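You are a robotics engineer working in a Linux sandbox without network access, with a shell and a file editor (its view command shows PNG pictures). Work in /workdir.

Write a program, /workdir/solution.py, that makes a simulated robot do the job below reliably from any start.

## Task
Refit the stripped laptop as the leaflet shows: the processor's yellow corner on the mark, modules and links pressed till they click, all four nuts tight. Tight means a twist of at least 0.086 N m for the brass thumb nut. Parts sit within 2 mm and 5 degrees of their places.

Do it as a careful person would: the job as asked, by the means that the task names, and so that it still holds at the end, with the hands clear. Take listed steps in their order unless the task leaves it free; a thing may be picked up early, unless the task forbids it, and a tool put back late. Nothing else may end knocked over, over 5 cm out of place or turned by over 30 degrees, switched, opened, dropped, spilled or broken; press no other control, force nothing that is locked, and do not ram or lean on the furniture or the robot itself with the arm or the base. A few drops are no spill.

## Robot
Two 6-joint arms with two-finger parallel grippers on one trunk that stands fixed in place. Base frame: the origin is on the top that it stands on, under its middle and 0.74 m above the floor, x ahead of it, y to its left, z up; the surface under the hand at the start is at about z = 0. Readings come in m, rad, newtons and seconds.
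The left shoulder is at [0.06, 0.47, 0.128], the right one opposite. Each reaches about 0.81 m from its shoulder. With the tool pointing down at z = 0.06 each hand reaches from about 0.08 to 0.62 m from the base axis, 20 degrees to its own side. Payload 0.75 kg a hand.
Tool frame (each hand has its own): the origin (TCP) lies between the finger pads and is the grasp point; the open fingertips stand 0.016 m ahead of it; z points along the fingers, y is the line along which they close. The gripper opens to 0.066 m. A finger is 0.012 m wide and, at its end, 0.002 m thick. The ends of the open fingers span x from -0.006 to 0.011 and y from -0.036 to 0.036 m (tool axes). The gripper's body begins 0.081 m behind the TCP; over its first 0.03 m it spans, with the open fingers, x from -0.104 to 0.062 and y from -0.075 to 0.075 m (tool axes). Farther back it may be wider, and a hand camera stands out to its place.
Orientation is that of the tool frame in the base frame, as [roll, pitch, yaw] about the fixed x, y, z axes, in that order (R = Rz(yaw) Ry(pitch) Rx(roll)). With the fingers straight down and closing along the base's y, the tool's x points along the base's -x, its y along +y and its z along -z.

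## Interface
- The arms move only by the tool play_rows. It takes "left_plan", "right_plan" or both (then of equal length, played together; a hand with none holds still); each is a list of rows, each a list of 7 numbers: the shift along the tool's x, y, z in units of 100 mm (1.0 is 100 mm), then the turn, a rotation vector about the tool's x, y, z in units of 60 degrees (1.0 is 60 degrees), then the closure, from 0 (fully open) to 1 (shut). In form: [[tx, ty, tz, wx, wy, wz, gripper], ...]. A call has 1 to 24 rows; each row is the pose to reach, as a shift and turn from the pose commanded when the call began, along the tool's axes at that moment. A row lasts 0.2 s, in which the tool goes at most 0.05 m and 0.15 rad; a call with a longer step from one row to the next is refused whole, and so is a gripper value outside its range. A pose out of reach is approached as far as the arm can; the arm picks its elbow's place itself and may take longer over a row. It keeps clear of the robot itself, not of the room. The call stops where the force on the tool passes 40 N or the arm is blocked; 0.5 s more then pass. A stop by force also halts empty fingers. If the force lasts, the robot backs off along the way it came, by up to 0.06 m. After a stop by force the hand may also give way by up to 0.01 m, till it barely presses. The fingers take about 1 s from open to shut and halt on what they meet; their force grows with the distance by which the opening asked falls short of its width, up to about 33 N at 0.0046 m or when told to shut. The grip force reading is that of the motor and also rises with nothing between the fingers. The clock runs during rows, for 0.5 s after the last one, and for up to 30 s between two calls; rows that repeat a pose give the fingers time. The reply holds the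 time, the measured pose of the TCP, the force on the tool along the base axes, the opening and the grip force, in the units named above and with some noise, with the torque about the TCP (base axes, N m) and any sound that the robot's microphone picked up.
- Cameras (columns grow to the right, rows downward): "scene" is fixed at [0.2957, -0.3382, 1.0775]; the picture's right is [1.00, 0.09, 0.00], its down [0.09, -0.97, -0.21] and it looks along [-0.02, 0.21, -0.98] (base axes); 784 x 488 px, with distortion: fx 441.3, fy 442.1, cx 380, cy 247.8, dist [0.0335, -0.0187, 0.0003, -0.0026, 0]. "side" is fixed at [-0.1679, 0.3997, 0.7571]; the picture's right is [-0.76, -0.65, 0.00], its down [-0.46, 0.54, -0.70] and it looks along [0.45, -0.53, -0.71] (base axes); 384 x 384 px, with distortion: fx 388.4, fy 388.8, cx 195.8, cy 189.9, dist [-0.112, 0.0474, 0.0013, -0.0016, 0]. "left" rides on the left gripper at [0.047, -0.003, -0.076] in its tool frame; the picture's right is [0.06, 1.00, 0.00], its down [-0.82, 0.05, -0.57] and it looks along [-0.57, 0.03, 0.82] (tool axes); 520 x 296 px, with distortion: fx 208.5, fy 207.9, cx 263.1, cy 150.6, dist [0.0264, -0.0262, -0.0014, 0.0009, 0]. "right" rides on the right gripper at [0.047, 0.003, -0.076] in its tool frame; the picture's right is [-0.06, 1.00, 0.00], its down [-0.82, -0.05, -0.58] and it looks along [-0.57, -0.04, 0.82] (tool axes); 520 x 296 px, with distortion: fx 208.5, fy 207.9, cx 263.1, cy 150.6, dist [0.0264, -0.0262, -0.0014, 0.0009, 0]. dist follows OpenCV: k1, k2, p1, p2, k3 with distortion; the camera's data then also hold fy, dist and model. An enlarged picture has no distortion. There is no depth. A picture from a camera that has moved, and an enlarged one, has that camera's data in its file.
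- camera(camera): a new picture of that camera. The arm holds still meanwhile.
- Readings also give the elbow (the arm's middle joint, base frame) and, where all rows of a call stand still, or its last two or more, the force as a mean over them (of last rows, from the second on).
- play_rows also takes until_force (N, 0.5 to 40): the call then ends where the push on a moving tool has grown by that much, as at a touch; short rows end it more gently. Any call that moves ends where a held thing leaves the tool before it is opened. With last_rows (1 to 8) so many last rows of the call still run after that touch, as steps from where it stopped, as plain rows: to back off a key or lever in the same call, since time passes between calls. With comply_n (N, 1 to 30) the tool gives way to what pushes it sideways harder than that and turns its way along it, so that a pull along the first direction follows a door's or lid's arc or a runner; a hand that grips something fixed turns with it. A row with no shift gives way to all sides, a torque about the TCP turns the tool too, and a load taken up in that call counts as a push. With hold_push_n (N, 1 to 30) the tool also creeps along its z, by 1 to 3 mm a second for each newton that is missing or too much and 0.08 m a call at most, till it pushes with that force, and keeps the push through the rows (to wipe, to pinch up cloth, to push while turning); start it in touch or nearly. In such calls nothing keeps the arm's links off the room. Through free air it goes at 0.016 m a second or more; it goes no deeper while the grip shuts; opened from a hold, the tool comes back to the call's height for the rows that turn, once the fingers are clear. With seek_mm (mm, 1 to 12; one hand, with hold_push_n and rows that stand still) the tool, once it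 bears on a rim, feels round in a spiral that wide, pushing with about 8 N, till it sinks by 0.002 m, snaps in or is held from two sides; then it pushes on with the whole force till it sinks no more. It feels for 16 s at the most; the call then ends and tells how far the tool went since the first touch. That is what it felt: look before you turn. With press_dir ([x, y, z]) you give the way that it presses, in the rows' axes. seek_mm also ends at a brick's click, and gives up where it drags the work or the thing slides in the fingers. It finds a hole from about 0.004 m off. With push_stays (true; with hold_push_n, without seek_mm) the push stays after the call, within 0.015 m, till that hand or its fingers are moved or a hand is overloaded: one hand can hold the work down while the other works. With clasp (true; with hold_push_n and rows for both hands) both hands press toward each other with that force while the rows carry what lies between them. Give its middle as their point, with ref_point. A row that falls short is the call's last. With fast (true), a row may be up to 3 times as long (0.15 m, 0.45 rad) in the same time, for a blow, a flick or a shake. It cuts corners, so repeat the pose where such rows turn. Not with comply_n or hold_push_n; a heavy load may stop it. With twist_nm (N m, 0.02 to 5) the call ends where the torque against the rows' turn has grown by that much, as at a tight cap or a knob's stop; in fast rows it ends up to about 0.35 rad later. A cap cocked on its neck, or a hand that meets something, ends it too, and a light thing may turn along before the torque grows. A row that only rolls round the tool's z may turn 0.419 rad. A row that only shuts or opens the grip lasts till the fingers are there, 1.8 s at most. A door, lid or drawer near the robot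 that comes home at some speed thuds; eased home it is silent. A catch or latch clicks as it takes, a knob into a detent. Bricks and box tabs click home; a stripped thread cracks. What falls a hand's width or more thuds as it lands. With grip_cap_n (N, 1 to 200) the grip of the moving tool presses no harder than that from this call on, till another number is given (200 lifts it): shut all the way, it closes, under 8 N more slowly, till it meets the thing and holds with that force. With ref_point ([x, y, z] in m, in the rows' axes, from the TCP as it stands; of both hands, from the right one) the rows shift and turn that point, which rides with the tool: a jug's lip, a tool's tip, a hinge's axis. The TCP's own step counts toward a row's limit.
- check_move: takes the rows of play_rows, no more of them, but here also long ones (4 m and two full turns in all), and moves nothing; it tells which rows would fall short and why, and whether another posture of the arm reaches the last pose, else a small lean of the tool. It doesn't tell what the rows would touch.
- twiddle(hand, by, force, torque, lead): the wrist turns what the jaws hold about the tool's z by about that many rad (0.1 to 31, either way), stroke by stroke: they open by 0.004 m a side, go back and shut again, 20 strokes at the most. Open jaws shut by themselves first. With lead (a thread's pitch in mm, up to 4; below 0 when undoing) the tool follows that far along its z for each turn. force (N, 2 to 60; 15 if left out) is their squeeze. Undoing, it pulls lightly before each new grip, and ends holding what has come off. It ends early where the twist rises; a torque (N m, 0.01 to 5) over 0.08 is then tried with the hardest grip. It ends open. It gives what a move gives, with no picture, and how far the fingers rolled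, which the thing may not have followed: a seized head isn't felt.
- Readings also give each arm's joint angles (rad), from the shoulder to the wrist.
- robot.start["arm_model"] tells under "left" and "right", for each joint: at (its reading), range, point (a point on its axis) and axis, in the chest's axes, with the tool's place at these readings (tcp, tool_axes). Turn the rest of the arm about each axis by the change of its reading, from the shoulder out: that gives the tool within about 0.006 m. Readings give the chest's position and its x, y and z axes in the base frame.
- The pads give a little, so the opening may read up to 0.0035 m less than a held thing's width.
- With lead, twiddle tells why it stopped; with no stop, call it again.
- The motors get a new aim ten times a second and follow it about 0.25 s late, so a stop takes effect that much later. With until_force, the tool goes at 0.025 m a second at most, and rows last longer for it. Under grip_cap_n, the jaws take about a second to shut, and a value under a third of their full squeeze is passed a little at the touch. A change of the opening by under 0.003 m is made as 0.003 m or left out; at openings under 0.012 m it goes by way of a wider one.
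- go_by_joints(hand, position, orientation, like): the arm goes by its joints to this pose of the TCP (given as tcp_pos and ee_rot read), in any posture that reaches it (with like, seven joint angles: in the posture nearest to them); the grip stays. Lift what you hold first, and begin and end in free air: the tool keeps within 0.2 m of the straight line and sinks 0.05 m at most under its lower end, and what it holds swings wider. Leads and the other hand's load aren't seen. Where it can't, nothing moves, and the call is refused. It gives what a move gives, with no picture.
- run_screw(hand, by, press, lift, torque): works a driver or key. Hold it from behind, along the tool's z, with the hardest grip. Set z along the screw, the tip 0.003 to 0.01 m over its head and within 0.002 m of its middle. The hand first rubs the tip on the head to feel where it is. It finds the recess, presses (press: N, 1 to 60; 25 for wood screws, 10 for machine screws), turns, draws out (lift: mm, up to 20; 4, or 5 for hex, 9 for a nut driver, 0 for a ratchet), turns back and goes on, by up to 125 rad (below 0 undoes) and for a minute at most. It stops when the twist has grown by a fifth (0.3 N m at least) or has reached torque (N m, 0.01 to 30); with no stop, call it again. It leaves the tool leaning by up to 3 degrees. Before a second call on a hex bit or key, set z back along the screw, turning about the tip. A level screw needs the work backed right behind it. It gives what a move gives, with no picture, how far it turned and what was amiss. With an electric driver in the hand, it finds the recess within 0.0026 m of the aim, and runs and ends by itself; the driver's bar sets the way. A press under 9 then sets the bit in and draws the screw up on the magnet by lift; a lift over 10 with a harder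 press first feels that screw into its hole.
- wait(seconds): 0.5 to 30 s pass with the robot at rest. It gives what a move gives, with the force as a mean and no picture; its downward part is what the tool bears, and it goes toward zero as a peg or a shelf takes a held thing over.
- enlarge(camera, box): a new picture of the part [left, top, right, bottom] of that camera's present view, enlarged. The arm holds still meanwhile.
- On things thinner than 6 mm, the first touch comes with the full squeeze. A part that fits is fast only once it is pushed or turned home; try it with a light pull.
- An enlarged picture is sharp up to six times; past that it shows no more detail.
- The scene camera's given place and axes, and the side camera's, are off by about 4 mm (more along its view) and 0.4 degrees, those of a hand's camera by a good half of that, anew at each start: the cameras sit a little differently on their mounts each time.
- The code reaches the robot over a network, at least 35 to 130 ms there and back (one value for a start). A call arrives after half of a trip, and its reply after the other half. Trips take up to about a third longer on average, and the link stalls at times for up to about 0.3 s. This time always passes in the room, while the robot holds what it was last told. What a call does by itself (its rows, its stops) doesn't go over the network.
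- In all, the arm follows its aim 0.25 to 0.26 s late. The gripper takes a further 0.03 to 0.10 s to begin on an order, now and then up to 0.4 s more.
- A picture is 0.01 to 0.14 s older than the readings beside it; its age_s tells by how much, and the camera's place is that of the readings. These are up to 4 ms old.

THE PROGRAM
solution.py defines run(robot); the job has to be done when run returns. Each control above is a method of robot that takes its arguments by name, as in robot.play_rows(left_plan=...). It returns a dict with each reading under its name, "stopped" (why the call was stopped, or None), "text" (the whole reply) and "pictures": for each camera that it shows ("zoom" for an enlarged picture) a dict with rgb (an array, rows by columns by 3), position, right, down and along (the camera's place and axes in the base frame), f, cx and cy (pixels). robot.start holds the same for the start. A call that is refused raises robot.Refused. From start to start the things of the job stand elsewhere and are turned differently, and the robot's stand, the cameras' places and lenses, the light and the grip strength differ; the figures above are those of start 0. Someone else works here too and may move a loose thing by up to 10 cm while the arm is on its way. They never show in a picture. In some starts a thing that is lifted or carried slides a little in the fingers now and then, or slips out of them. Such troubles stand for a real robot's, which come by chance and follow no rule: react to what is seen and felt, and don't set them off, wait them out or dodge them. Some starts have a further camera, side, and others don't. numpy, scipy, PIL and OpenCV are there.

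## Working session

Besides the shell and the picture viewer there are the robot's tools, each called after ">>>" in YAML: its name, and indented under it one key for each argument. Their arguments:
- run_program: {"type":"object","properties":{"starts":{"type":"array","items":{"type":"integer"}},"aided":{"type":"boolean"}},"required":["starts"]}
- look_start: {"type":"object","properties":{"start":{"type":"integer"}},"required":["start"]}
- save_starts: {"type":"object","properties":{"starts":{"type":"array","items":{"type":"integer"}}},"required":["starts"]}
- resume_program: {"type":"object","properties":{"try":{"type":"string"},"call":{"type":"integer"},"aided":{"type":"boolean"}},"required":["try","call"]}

Start 0 reads:
time: 0.0
left_tcp_pos: [0.3327, 0.1171, 0.2637]
left_ee_rot: [3.128, -0.009, 3.136]
left_force: [-0.6, -0.3, -0.2]
left_moment: [0.0, -0.03, -0.04]
left_opening: 0.066
left_finger_force: 0.0
left_joint angles: [0.913, 0.349, 0.0, 0.972, 0.0, 1.836, 0.908]
left_elbow: [0.157, 0.3439, 0.3901]
right_tcp_pos: [0.3586, -0.2129, 0.2188]
right_ee_rot: [-3.133, -0.012, -3.136]
right_force: [0.5, -0.7, -0.6]
right_moment: [0.0, -0.04, -0.02]
right_opening: 0.066
right_finger_force: 0.0
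right_joint angles: [0.71, 0.127, 0.0, 1.442, 0.002, 1.588, 0.705]
right_elbow: [0.1341, -0.407, 0.4178]
chest position: [-0.0, 0.0001, 0.1282]
chest axes: [[1.0, 0.0, 0.0], [0.0, 1.0, 0.0], [0.0, 0.0, 1.0]]
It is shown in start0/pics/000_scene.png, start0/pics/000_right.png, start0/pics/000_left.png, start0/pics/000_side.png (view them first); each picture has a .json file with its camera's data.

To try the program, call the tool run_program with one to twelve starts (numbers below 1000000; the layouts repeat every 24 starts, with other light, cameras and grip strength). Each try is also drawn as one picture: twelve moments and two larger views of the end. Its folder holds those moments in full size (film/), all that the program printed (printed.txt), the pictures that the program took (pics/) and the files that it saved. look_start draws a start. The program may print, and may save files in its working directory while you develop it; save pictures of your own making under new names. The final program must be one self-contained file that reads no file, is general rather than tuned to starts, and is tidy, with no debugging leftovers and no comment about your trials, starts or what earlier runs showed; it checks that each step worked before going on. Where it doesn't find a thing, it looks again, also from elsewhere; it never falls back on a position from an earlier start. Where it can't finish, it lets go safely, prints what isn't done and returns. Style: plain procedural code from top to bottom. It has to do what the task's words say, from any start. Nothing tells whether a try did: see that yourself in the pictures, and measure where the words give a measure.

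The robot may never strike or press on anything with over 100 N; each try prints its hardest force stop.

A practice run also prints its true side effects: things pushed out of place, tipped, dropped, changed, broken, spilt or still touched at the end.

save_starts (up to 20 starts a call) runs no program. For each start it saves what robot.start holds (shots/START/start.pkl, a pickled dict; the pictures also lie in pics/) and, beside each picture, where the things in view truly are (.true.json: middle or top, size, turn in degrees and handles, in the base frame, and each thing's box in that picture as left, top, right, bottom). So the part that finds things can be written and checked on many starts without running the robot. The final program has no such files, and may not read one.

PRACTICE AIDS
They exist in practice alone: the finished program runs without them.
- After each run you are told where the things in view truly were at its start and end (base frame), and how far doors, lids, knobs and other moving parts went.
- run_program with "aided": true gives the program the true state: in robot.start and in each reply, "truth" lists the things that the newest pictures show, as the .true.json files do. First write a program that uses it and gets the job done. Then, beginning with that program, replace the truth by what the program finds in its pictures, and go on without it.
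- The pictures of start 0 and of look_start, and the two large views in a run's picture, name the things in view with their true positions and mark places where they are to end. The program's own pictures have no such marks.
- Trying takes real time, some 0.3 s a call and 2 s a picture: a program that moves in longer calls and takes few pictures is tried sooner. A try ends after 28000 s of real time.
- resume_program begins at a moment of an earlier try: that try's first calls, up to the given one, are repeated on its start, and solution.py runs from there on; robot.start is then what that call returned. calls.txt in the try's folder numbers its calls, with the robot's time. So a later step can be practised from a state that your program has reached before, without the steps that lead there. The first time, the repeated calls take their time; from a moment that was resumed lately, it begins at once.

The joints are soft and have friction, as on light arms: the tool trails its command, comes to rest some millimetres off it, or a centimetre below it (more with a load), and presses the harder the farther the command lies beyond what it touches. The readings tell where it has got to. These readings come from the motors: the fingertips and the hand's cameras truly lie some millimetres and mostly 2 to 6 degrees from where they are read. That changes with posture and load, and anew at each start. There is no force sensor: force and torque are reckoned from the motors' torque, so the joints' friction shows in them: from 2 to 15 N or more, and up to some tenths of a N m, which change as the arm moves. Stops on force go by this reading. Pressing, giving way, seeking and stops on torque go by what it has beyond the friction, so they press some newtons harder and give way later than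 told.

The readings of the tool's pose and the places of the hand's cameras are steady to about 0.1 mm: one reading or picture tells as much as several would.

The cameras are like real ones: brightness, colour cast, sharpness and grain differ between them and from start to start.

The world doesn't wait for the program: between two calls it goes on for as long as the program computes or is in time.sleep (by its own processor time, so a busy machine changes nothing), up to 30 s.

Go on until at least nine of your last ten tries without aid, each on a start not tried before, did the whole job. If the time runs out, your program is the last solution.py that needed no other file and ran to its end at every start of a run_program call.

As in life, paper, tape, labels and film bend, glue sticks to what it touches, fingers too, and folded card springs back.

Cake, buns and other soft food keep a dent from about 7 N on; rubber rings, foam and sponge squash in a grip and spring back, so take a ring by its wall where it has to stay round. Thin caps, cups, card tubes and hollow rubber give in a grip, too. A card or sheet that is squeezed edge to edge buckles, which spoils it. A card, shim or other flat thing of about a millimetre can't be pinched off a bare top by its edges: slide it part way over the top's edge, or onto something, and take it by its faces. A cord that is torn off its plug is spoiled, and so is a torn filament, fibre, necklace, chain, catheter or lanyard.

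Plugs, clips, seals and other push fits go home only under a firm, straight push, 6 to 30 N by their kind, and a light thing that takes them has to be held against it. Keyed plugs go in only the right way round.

```bash
cd /workdir; ls -laR . | head -60; cat start0/pics/*.json; nproc; free -g; python3 -c "import cv2,scipy,numpy;print(cv2.__version__,scipy.__version__,numpy.__version__)"
```

```text
.:
total 16
drwxr-xr-x  4 agent agent 4096 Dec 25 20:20 .
drwxr-xr-x 22 root  root  4096 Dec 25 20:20 ..
drwxr-xr-x  2 agent agent 4096 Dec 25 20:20 pics
drwxr-xr-x  3 agent agent 4096 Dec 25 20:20 start0

./pics:
total 8
drwxr-xr-x 2 agent agent 4096 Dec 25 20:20 .
drwxr-xr-x 4 agent agent 4096 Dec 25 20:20 ..

./start0:
total 12
drwxr-xr-x 3 agent agent 4096 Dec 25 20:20 .
drwxr-xr-x 4 agent agent 4096 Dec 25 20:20 ..
drwxr-xr-x 2 agent agent 4096 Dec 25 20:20 pics

./start0/pics:
total 1260
drwxr-xr-x 2 agent agent   4096 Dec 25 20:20 .
drwxr-xr-x 3 agent agent   4096 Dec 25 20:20 ..
-rw-r--r-- 1 agent agent    275 Jan  1  1970 000_left.json
-rw-r--r-- 1 agent agent 222036 Jan  1  1970 000_left.png
-rw-r--r-- 1 agent agent    279 Jan  1  1970 000_right.json
-rw-r--r-- 1 agent agent 251152 Jan  1  1970 000_right.png
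-rw-r--r-- 1 agent agent    275 Jan  1  1970 000_scene.json
-rw-r--r-- 1 agent agent 558599 Jan  1  1970 000_scene.png
-rw-r--r-- 1 agent agent    277 Jan  1  1970 000_side.json
-rw-r--r-- 1 agent agent 221928 Jan  1  1970 000_side.png
{"position": [0.2856, 0.1132, 0.34], "right": [-0.0532, 0.9985, 0.0145], "down": [0.8225, 0.0356, 0.5675], "along": [0.5662, 0.0422, -0.8232], "f": 208.5, "cx": 263.1, "cy": 150.6, "fy": 207.9, "dist": [0.0264, -0.0262, -0.0014, 0.0009, 0], "model": "radial", "age_s": 0.085}{"position": [0.3124, -0.2105, 0.2946], "right": [0.0563, 0.9983, -0.0094], "down": [0.8239, -0.0411, 0.5653], "along": [0.564, -0.0396, -0.8249], "f": 208.5, "cx": 263.1, "cy": 150.6, "fy": 207.9, "dist": [0.0264, -0.0262, -0.0014, 0.0009, 0], "model": "radial", "age_s": 0.061}{"position": [0.2957, -0.3382, 1.0775], "right": [0.9961, 0.0884, 0.0], "down": [0.0864, -0.973, -0.2138], "along": [-0.0189, 0.213, -0.9769], "f": 441.3, "cx": 380.0, "cy": 247.8, "fy": 442.1, "dist": [0.0335, -0.0187, 0.0003, -0.0026, 0], "model": "radial", "age_s": 0.075}{"position": [-0.1679, 0.3997, 0.7571], "right": [-0.7626, -0.6469, 0.0], "down": [-0.4618, 0.5444, -0.7003], "along": [0.453, -0.5341, -0.7139], "f": 388.4, "cx": 195.8, "cy": 189.9, "fy": 388.8, "dist": [-0.112, 0.0474, 0.0013, -0.0016, 0], "model": "radial", "age_s": 0.082}2
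               total        used        free      shared  buff/cache   available
Mem:               3           0           3           0           0           3
Swap:              0           0           0
4.12.0 1.16.1 2.3.5
```

View /workdir/start0/pics/000_scene.png

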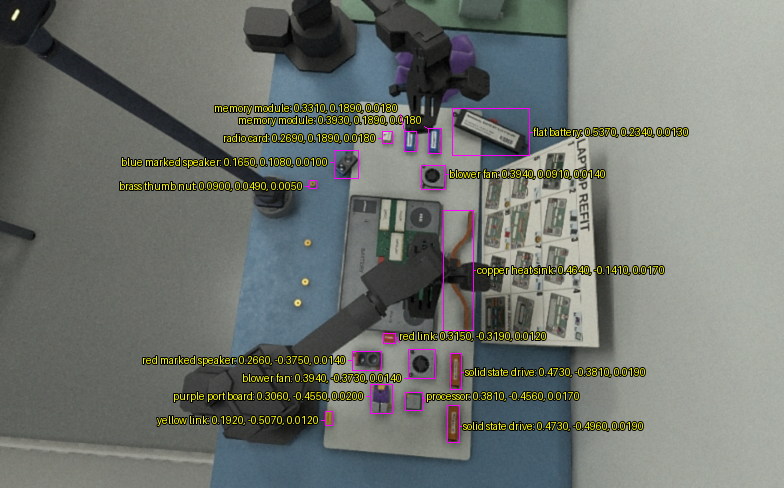

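View /workdir/start0/pics/000_right.png

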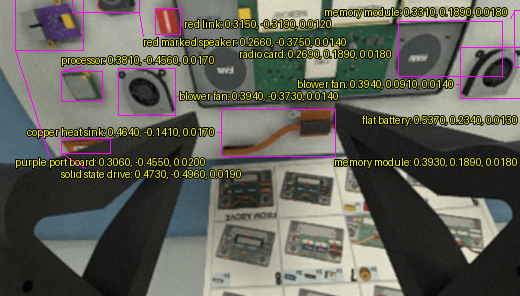

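View /workdir/start0/pics/000_left.png

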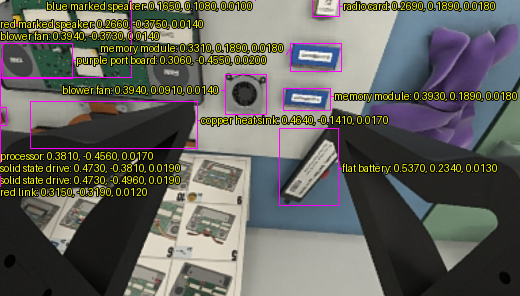

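View /workdir/start0/pics/000_side.png

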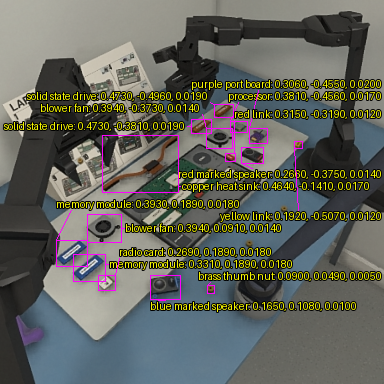

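>>> save_starts:
  starts: [0,1,2,3,4,5,6,7,8,9,10,11]

```text
shots/0: start.pkl, pics/000_scene.true.json, pics/000_right.true.json, pics/000_left.true.json, pics/000_side.true.json
shots/1: start.pkl, pics/000_scene.true.json, pics/000_right.true.json, pics/000_left.true.json, pics/000_side.true.json
shots/2: start.pkl, pics/000_scene.true.json, pics/000_right.true.json, pics/000_left.true.json, pics/000_side.true.json
shots/3: start.pkl, pics/000_scene.true.json, pics/000_right.true.json, pics/000_left.true.json, pics/000_side.true.json
shots/4: start.pkl, pics/000_scene.true.json, pics/000_right.true.json, pics/000_left.true.json, pics/000_side.true.json
shots/5: start.pkl, pics/000_scene.true.json, pics/000_right.true.json, pics/000_left.true.json, pics/000_side.true.json
shots/6: start.pkl, pics/000_scene.true.json, pics/000_right.true.json, pics/000_left.true.json, pics/000_side.true.json
shots/7: start.pkl, pics/000_scene.true.json, pics/000_right.true.json, pics/000_left.true.json, pics/000_side.true.json
shots/8: start.pkl, pics/000_scene.true.json, pics/000_right.true.json, pics/000_left.true.json, pics/000_side.true.json
shots/9: start.pkl, pics/000_scene.true.json, pics/000_right.true.json, pics/000_left.true.json, pics/000_side.true.json
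shots/10: start.pkl, pics/000_scene.true.json, pics/000_right.true.json, pics/000_left.true.json, pics/000_side.true.json
shots/11: start.pkl, pics/000_scene.true.json, pics/000_right.true.json, pics/000_left.true.json, pics/000_side.true.json
```

```bash
cd /workdir; ls -R shots | head -40; cat shots/0/pics/000_scene.true.json
```

```text
shots:
0
1
10
11
2
3
4
5
6
7
8
9

shots/0:
pics
start.pkl

shots/0/pics:
000_left.json
000_left.png
000_left.true.json
000_right.json
000_right.png
000_right.true.json
000_scene.json
000_scene.png
000_scene.true.json
000_side.json
000_side.png
000_side.true.json

shots/1:
pics
start.pkl

shots/1/pics:
000_left.json
000_left.png
000_left.true.json
{"time_s": 0.0, "things": [{"name": "blower fan", "centre": [0.394, 0.091, 0.014], "size": [0.064, 0.059, 0.012], "yaw": -90.0, "tilt": 0, "foot_top_z": [0.008, 0.02], "box": [421, 165, 445, 189]}, {"name": "blue marked speaker", "centre": [0.165, 0.108, 0.01], "size": [0.043, 0.067, 0.012], "yaw": 143.0, "tilt": 10, "foot_top_z": [-0.002, 0.023], "box": [334, 150, 358, 178]}, {"name": "blower fan", "centre": [0.394, -0.373, 0.014], "size": [0.064, 0.059, 0.012], "yaw": -90.0, "tilt": 0, "foot_top_z": [0.008, 0.02], "box": [408, 349, 435, 378]}, {"name": "red marked speaker", "centre": [0.266, -0.375, 0.014], "size": [0.043, 0.067, 0.012], "yaw": 93.0, "tilt": 0, "foot_top_z": [0.008, 0.02], "box": [352, 351, 381, 370]}, {"name": "processor", "centre": [0.381, -0.456, 0.017], "size": [0.038, 0.038, 0.005], "yaw": -90.0, "tilt": 0, "foot_top_z": [0.015, 0.02], "box": [405, 392, 422, 410]}, {"name": "copper heat sink", "centre": [0.464, -0.141, 0.017], "size": [0.292, 0.069, 0.019], "yaw": -90.0, "tilt": 0, "foot_top_z": [0.008, 0.027], "box": [443, 210, 473, 330]}, {"name": "purple port board",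 "centre": [0.306, -0.455, 0.02], "size": [0.058, 0.052, 0.01], "yaw": -90.0, "tilt": 0, "foot_top_z": [0.015, 0.025], "box": [370, 384, 392, 413]}, {"name": "flat battery", "centre": [0.537, 0.234, 0.013], "size": [0.215, 0.063, 0.013], "yaw": -19.0, "tilt": 4, "foot_top_z": [-0.001, 0.027], "box": [452, 108, 529, 155]}, {"name": "memory module", "centre": [0.393, 0.189, 0.018], "size": [0.068, 0.03, 0.005], "yaw": -90.0, "tilt": 0, "foot_top_z": [0.015, 0.02], "box": [428, 128, 441, 153]}, {"name": "solid state drive", "centre": [0.473, -0.381, 0.019], "size": [0.078, 0.022, 0.008], "yaw": -90.0, "tilt": 0, "foot_top_z": [0.015, 0.023], "box": [450, 353, 461, 389]}, {"name": "memory module", "centre": [0.331, 0.189, 0.018], "size": [0.068, 0.03, 0.005], "yaw": -90.0, "tilt": 0, "foot_top_z": [0.015, 0.02], "box": [404, 131, 416, 151]}, {"name": "solid state drive", "centre": [0.473, -0.496, 0.019], "size": [0.078, 0.022, 0.008], "yaw": -90.0, "tilt": 0, "foot_top_z": [0.015, 0.023], "box": [447, 405, 459, 442]}, {"name": "radio card", "centre": [0.269, 0.189, 0.018], "size": [0.03, 0.022, 0.005], "yaw": -90.0, "tilt": 0, "foot_top_z": [0.015, 0.02], "box": [382, 131, 392, 143]}, {"name": "yellow link", "centre": [0.192, -0.507, 0.012], "size": [0.028, 0.014, 0.008], "yaw": -85.0, "tilt": 0, "foot_top_z": [0.008, 0.016], "box": [325, 411, 332, 425]}, {"name": "red link", "centre": [0.315, -0.319, 0.012], "size": [0.022, 0.025, 0.008], "yaw": -92.0, "tilt": 0, "foot_top_z": [0.008, 0.016], "box": [383, 333, 395, 343]}, {"name": "brass thumb nut", "centre": [0.09, 0.049, 0.005], "size": [0.015, 0.015, 0.009], "yaw": 67.0, "tilt": 0, "foot_top_z": [0.0, 0.009], "box": [309, 180, 316, 188]}]}
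```

>>> save_starts:
  starts: [12,13,14,15,16,17,18,19,20,21,22,23]

```text
shots/12: start.pkl, pics/000_scene.true.json, pics/000_right.true.json, pics/000_left.true.json, pics/000_side.true.json
shots/13: start.pkl, pics/000_scene.true.json, pics/000_right.true.json, pics/000_left.true.json, pics/000_side.true.json
shots/14: start.pkl, pics/000_scene.true.json, pics/000_right.true.json, pics/000_left.true.json, pics/000_side.true.json
shots/15: start.pkl, pics/000_scene.true.json, pics/000_right.true.json, pics/000_left.true.json, pics/000_side.true.json
shots/16: start.pkl, pics/000_scene.true.json, pics/000_right.true.json, pics/000_left.true.json, pics/000_side.true.json
shots/17: start.pkl, pics/000_scene.true.json, pics/000_right.true.json, pics/000_left.true.json, pics/000_side.true.json
shots/18: start.pkl, pics/000_scene.true.json, pics/000_right.true.json, pics/000_left.true.json, pics/000_side.true.json
shots/19: start.pkl, pics/000_scene.true.json, pics/000_right.true.json, pics/000_left.true.json, pics/000_side.true.json
shots/20: start.pkl, pics/000_scene.true.json, pics/000_right.true.json, pics/000_left.true.json, pics/000_side.true.json
shots/21: start.pkl, pics/000_scene.true.json, pics/000_right.true.json, pics/000_left.true.json, pics/000_side.true.json
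shots/22: start.pkl, pics/000_scene.true.json, pics/000_right.true.json, pics/000_left.true.json, pics/000_side.true.json
shots/23: start.pkl, pics/000_scene.true.json, pics/000_right.true.json, pics/000_left.true.json, pics/000_side.true.json
```

```bash
cd /workdir; python3 -c "
import pickle,numpy as np
s=pickle.load(open('shots/0/start.pkl','rb'))
for k,v in s.items():
    if k=='pictures':
        for c,p in v.items(): print(c,{a:(b.shape if hasattr(b,'shape') else b) for a,b in p.items()})
    else: print(k,v)
"
python3 -c "
from PIL import Image
W=Image.new('RGB',(784*2,488*3))
for i in range(6):
    W.paste(Image.open(f'shots/{i}/pics/000_scene.png'),((i%2)*784,(i//2)*488))
W.save('/tmp/a.png')
"
```

```text
stopped None
text time: 0.0
left_tcp_pos: [0.3327, 0.1171, 0.2637]
left_ee_rot: [3.128, -0.009, 3.136]
left_force: [-0.6, -0.3, -0.2]
left_moment: [0.0, -0.03, -0.04]
left_opening: 0.066
left_finger_force: 0.0
left_joint angles: [0.913, 0.349, 0.0, 0.972, 0.0, 1.836, 0.908]
left_elbow: [0.157, 0.3439, 0.3901]
right_tcp_pos: [0.3586, -0.2129, 0.2188]
right_ee_rot: [-3.133, -0.012, -3.136]
right_force: [0.5, -0.7, -0.6]
right_moment: [0.0, -0.04, -0.02]
right_opening: 0.066
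right_finger_force: 0.0
right_joint angles: [0.71, 0.127, 0.0, 1.442, 0.002, 1.588, 0.705]
right_elbow: [0.1341, -0.407, 0.4178]
chest position: [-0.0, 0.0001, 0.1282]
chest axes: [[1.0, 0.0, 0.0], [0.0, 1.0, 0.0], [0.0, 0.0, 1.0]]
time 0.0
left_tcp_pos [0.3327, 0.1171, 0.2637]
left_ee_rot [3.128, -0.009, 3.136]
left_force [-0.6, -0.3, -0.2]
left_moment [0.0, -0.03, -0.04]
left_opening 0.066
left_finger_force 0.0
left_joint angles [0.913, 0.349, 0.0, 0.972, 0.0, 1.836, 0.908]
left_elbow [0.157, 0.3439, 0.3901]
right_tcp_pos [0.3586, -0.2129, 0.2188]
right_ee_rot [-3.133, -0.012, -3.136]
right_force [0.5, -0.7, -0.6]
right_moment [0.0, -0.04, -0.02]
right_opening 0.066
right_finger_force 0.0
right_joint angles [0.71, 0.127, 0.0, 1.442, 0.002, 1.588, 0.705]
right_elbow [0.1341, -0.407, 0.4178]
chest position [-0.0, 0.0001, 0.1282]
chest axes [[1.0, 0.0, 0.0], [0.0, 1.0, 0.0], [0.0, 0.0, 1.0]]
scene {'position': (3,), 'right': (3,), 'down': (3,), 'along': (3,), 'f': 441.3, 'cx': 380.0, 'cy': 247.8, 'fy': 442.1, 'dist': (5,), 'model': 'radial', 'age_s': 0.075, 'rgb': (488, 784, 3)}
right {'position': (3,), 'right': (3,), 'down': (3,), 'along': (3,), 'f': 208.5, 'cx': 263.1, 'cy': 150.6, 'fy': 207.9, 'dist': (5,), 'model': 'radial', 'age_s': 0.061, 'rgb': (296, 520, 3)}
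left {'position': (3,), 'right': (3,), 'down': (3,), 'along': (3,), 'f': 208.5, 'cx': 263.1, 'cy': 150.6, 'fy': 207.9, 'dist': (5,), 'model': 'radial', 'age_s': 0.085, 'rgb': (296, 520, 3)}
side {'position': (3,), 'right': (3,), 'down': (3,), 'along': (3,), 'f': 388.4, 'cx': 195.8, 'cy': 189.9, 'fy': 388.8, 'dist': (5,), 'model': 'radial', 'age_s': 0.082, 'rgb': (384, 384, 3)}
arm_model {'left': {'at': [0.91316, 0.34959, 0.0, 0.9718, -0.00052, 1.83678, 0.90687], 'range': [[-3.05433, 3.05433], [-1.81514, 1.22173], [0.0, 0.0], [0.03491, 3.10669], [-3.05433, 3.05433], [-1.8326, 2.19911], [-3.05433, 3.05433]], 'point': [[0.06, 0.47, -0.048], [0.06, 0.47, 0.0], [0.06, 0.47, 0.0], [0.157, 0.3444, 0.2615], [0.2755, 0.191, 0.3109], [0.3347, 0.1143, 0.3356], [0.3337, 0.1157, 0.2309]], 'axis': [[0.0, 0.0, -1.0], [0.7915, 0.6112, 0.0], [0.0, 0.0, 0.0], [0.7915, 0.6112, 0.0], [-0.5923, 0.7669, -0.247], [0.7914, 0.6113, 0.0005], [0.0097, -0.0133, 0.9999]], 'slides': [False, False, False, False, False, False, False], 'tcp': [0.3328, 0.117, 0.1359], 'tool_axes': [[-0.9999, 0.0053, 0.009], [0.0054, 0.9999, 0.0133], [-0.0089, 0.0133, -0.9999]]}, 'right': {'at': [0.7107, 0.12706, 0.0, 1.44182, 0.00087, 1.5886, 0.70529], 'range': [[-3.05433, 3.05433], [-1.81514, 1.22173], [0.0, 0.0], [0.03491, 3.10669], [-3.05433, 3.05433], [-1.8326, 2.19911], [-3.05433, 3.05433]], 'point': [[0.06, -0.47, -0.048], [0.06, -0.47, 0.0], [0.06, -0.47, 0.0], [0.1336, -0.4067, 0.2901], [0.2852, -0.2762, 0.2905], [0.361, -0.211, 0.2907], [0.3596, -0.212, 0.1859]], 'axis': [[0.0, 0.0, 1.0], [-0.6523, 0.758, 0.0], [0.0, 0.0, 0.0], [-0.6523, 0.758, 0.0], [0.7579, 0.6523, 0.002], [-0.6523, 0.7579, 0.0009], [-0.0126, -0.0096, -0.9999]], 'slides': [False, False, False, False, False, False, False], 'tcp': [0.3585, -0.2129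, 0.091], 'tool_axes': [[-0.9999, -0.0045, 0.0119], [-0.0046, 0.9999, -0.0096], [-0.0118, -0.0096, -0.9999]]}}
```

View /tmp/a.png

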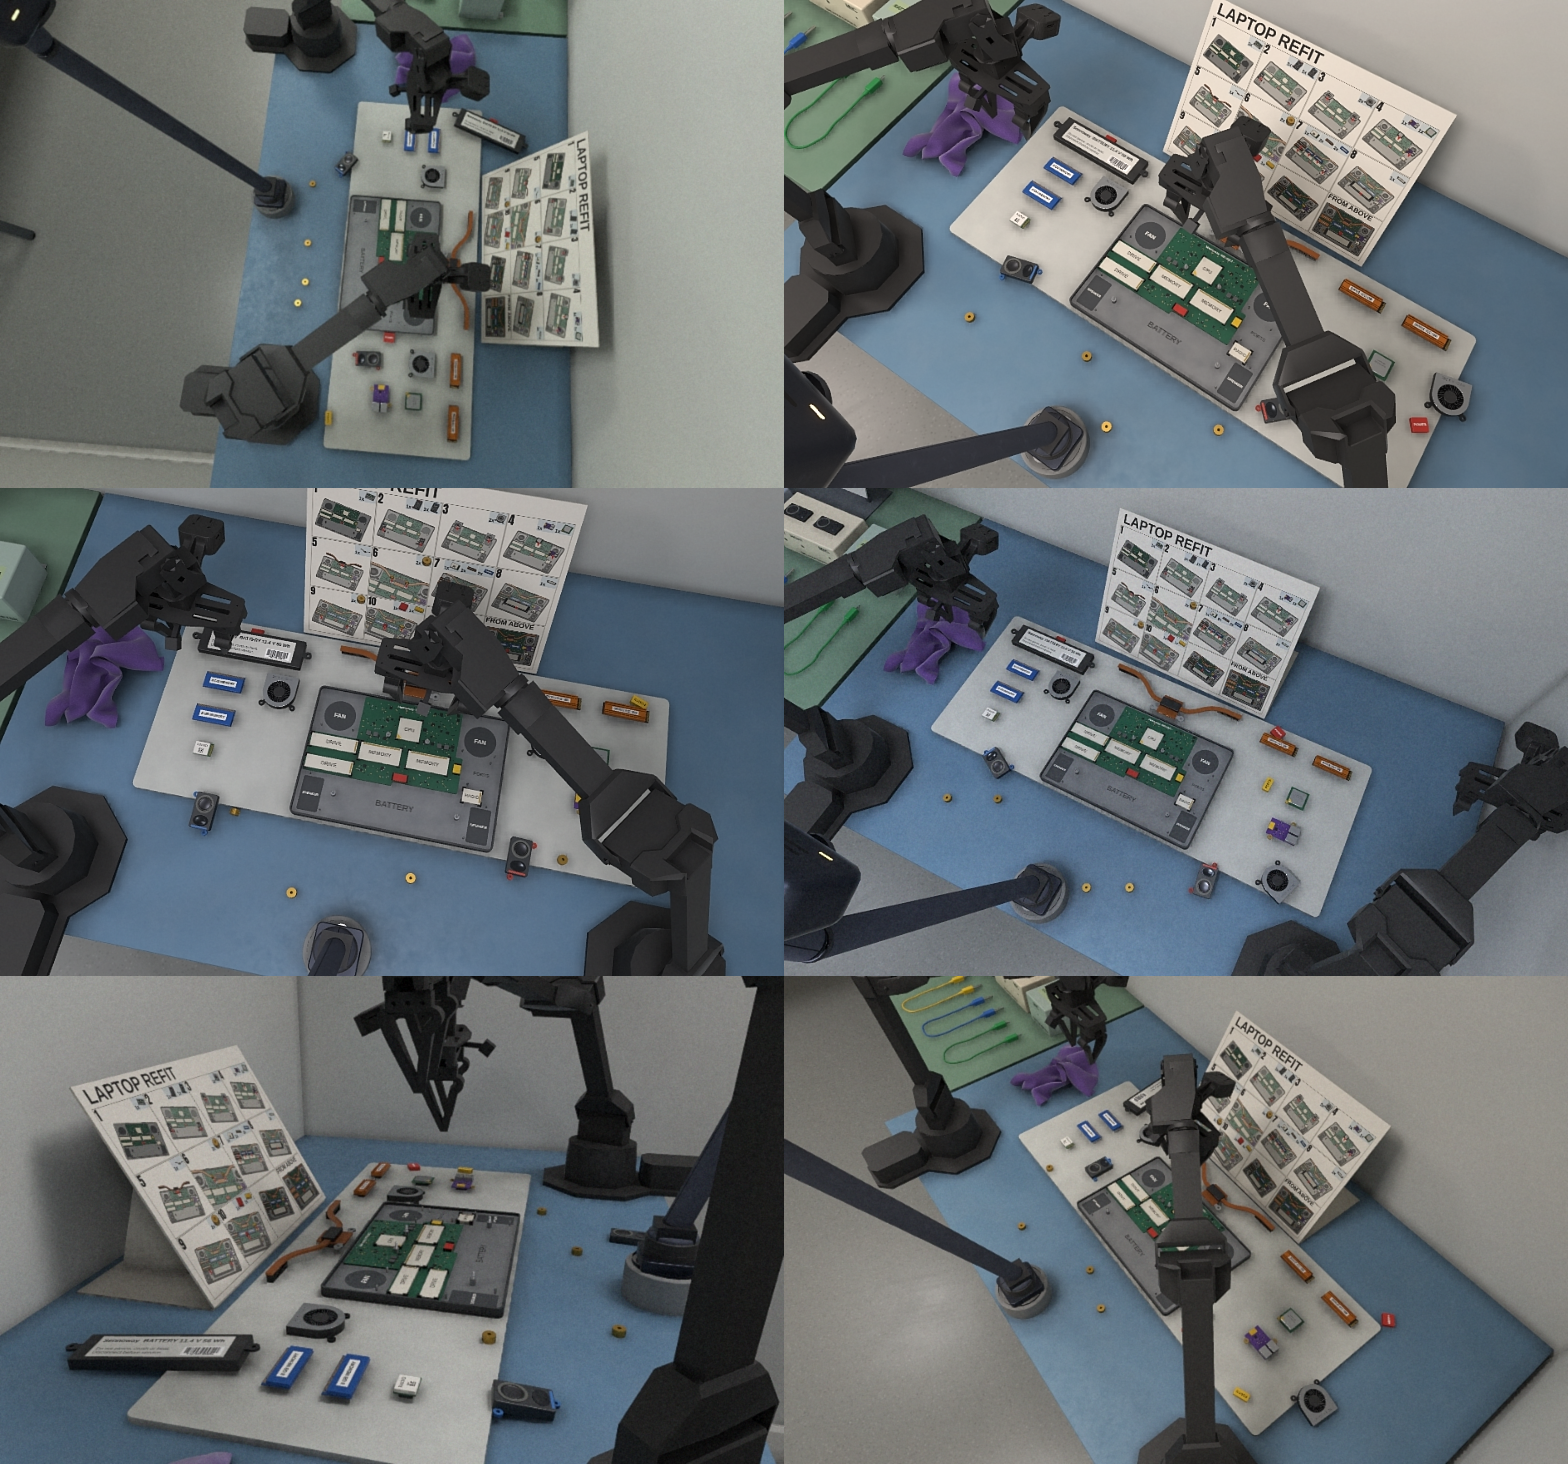

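```bash
cd /workdir; python3 -c "
from PIL import Image
for k in range(1,4):
  W=Image.new('RGB',(784*2,488*3))
  for i in range(6):
    W.paste(Image.open(f'shots/{i+6*k}/pics/000_scene.png'),((i%2)*784,(i//2)*488))
  W.save(f'/tmp/a{k}.png')
"
```

```text
(no output)
```

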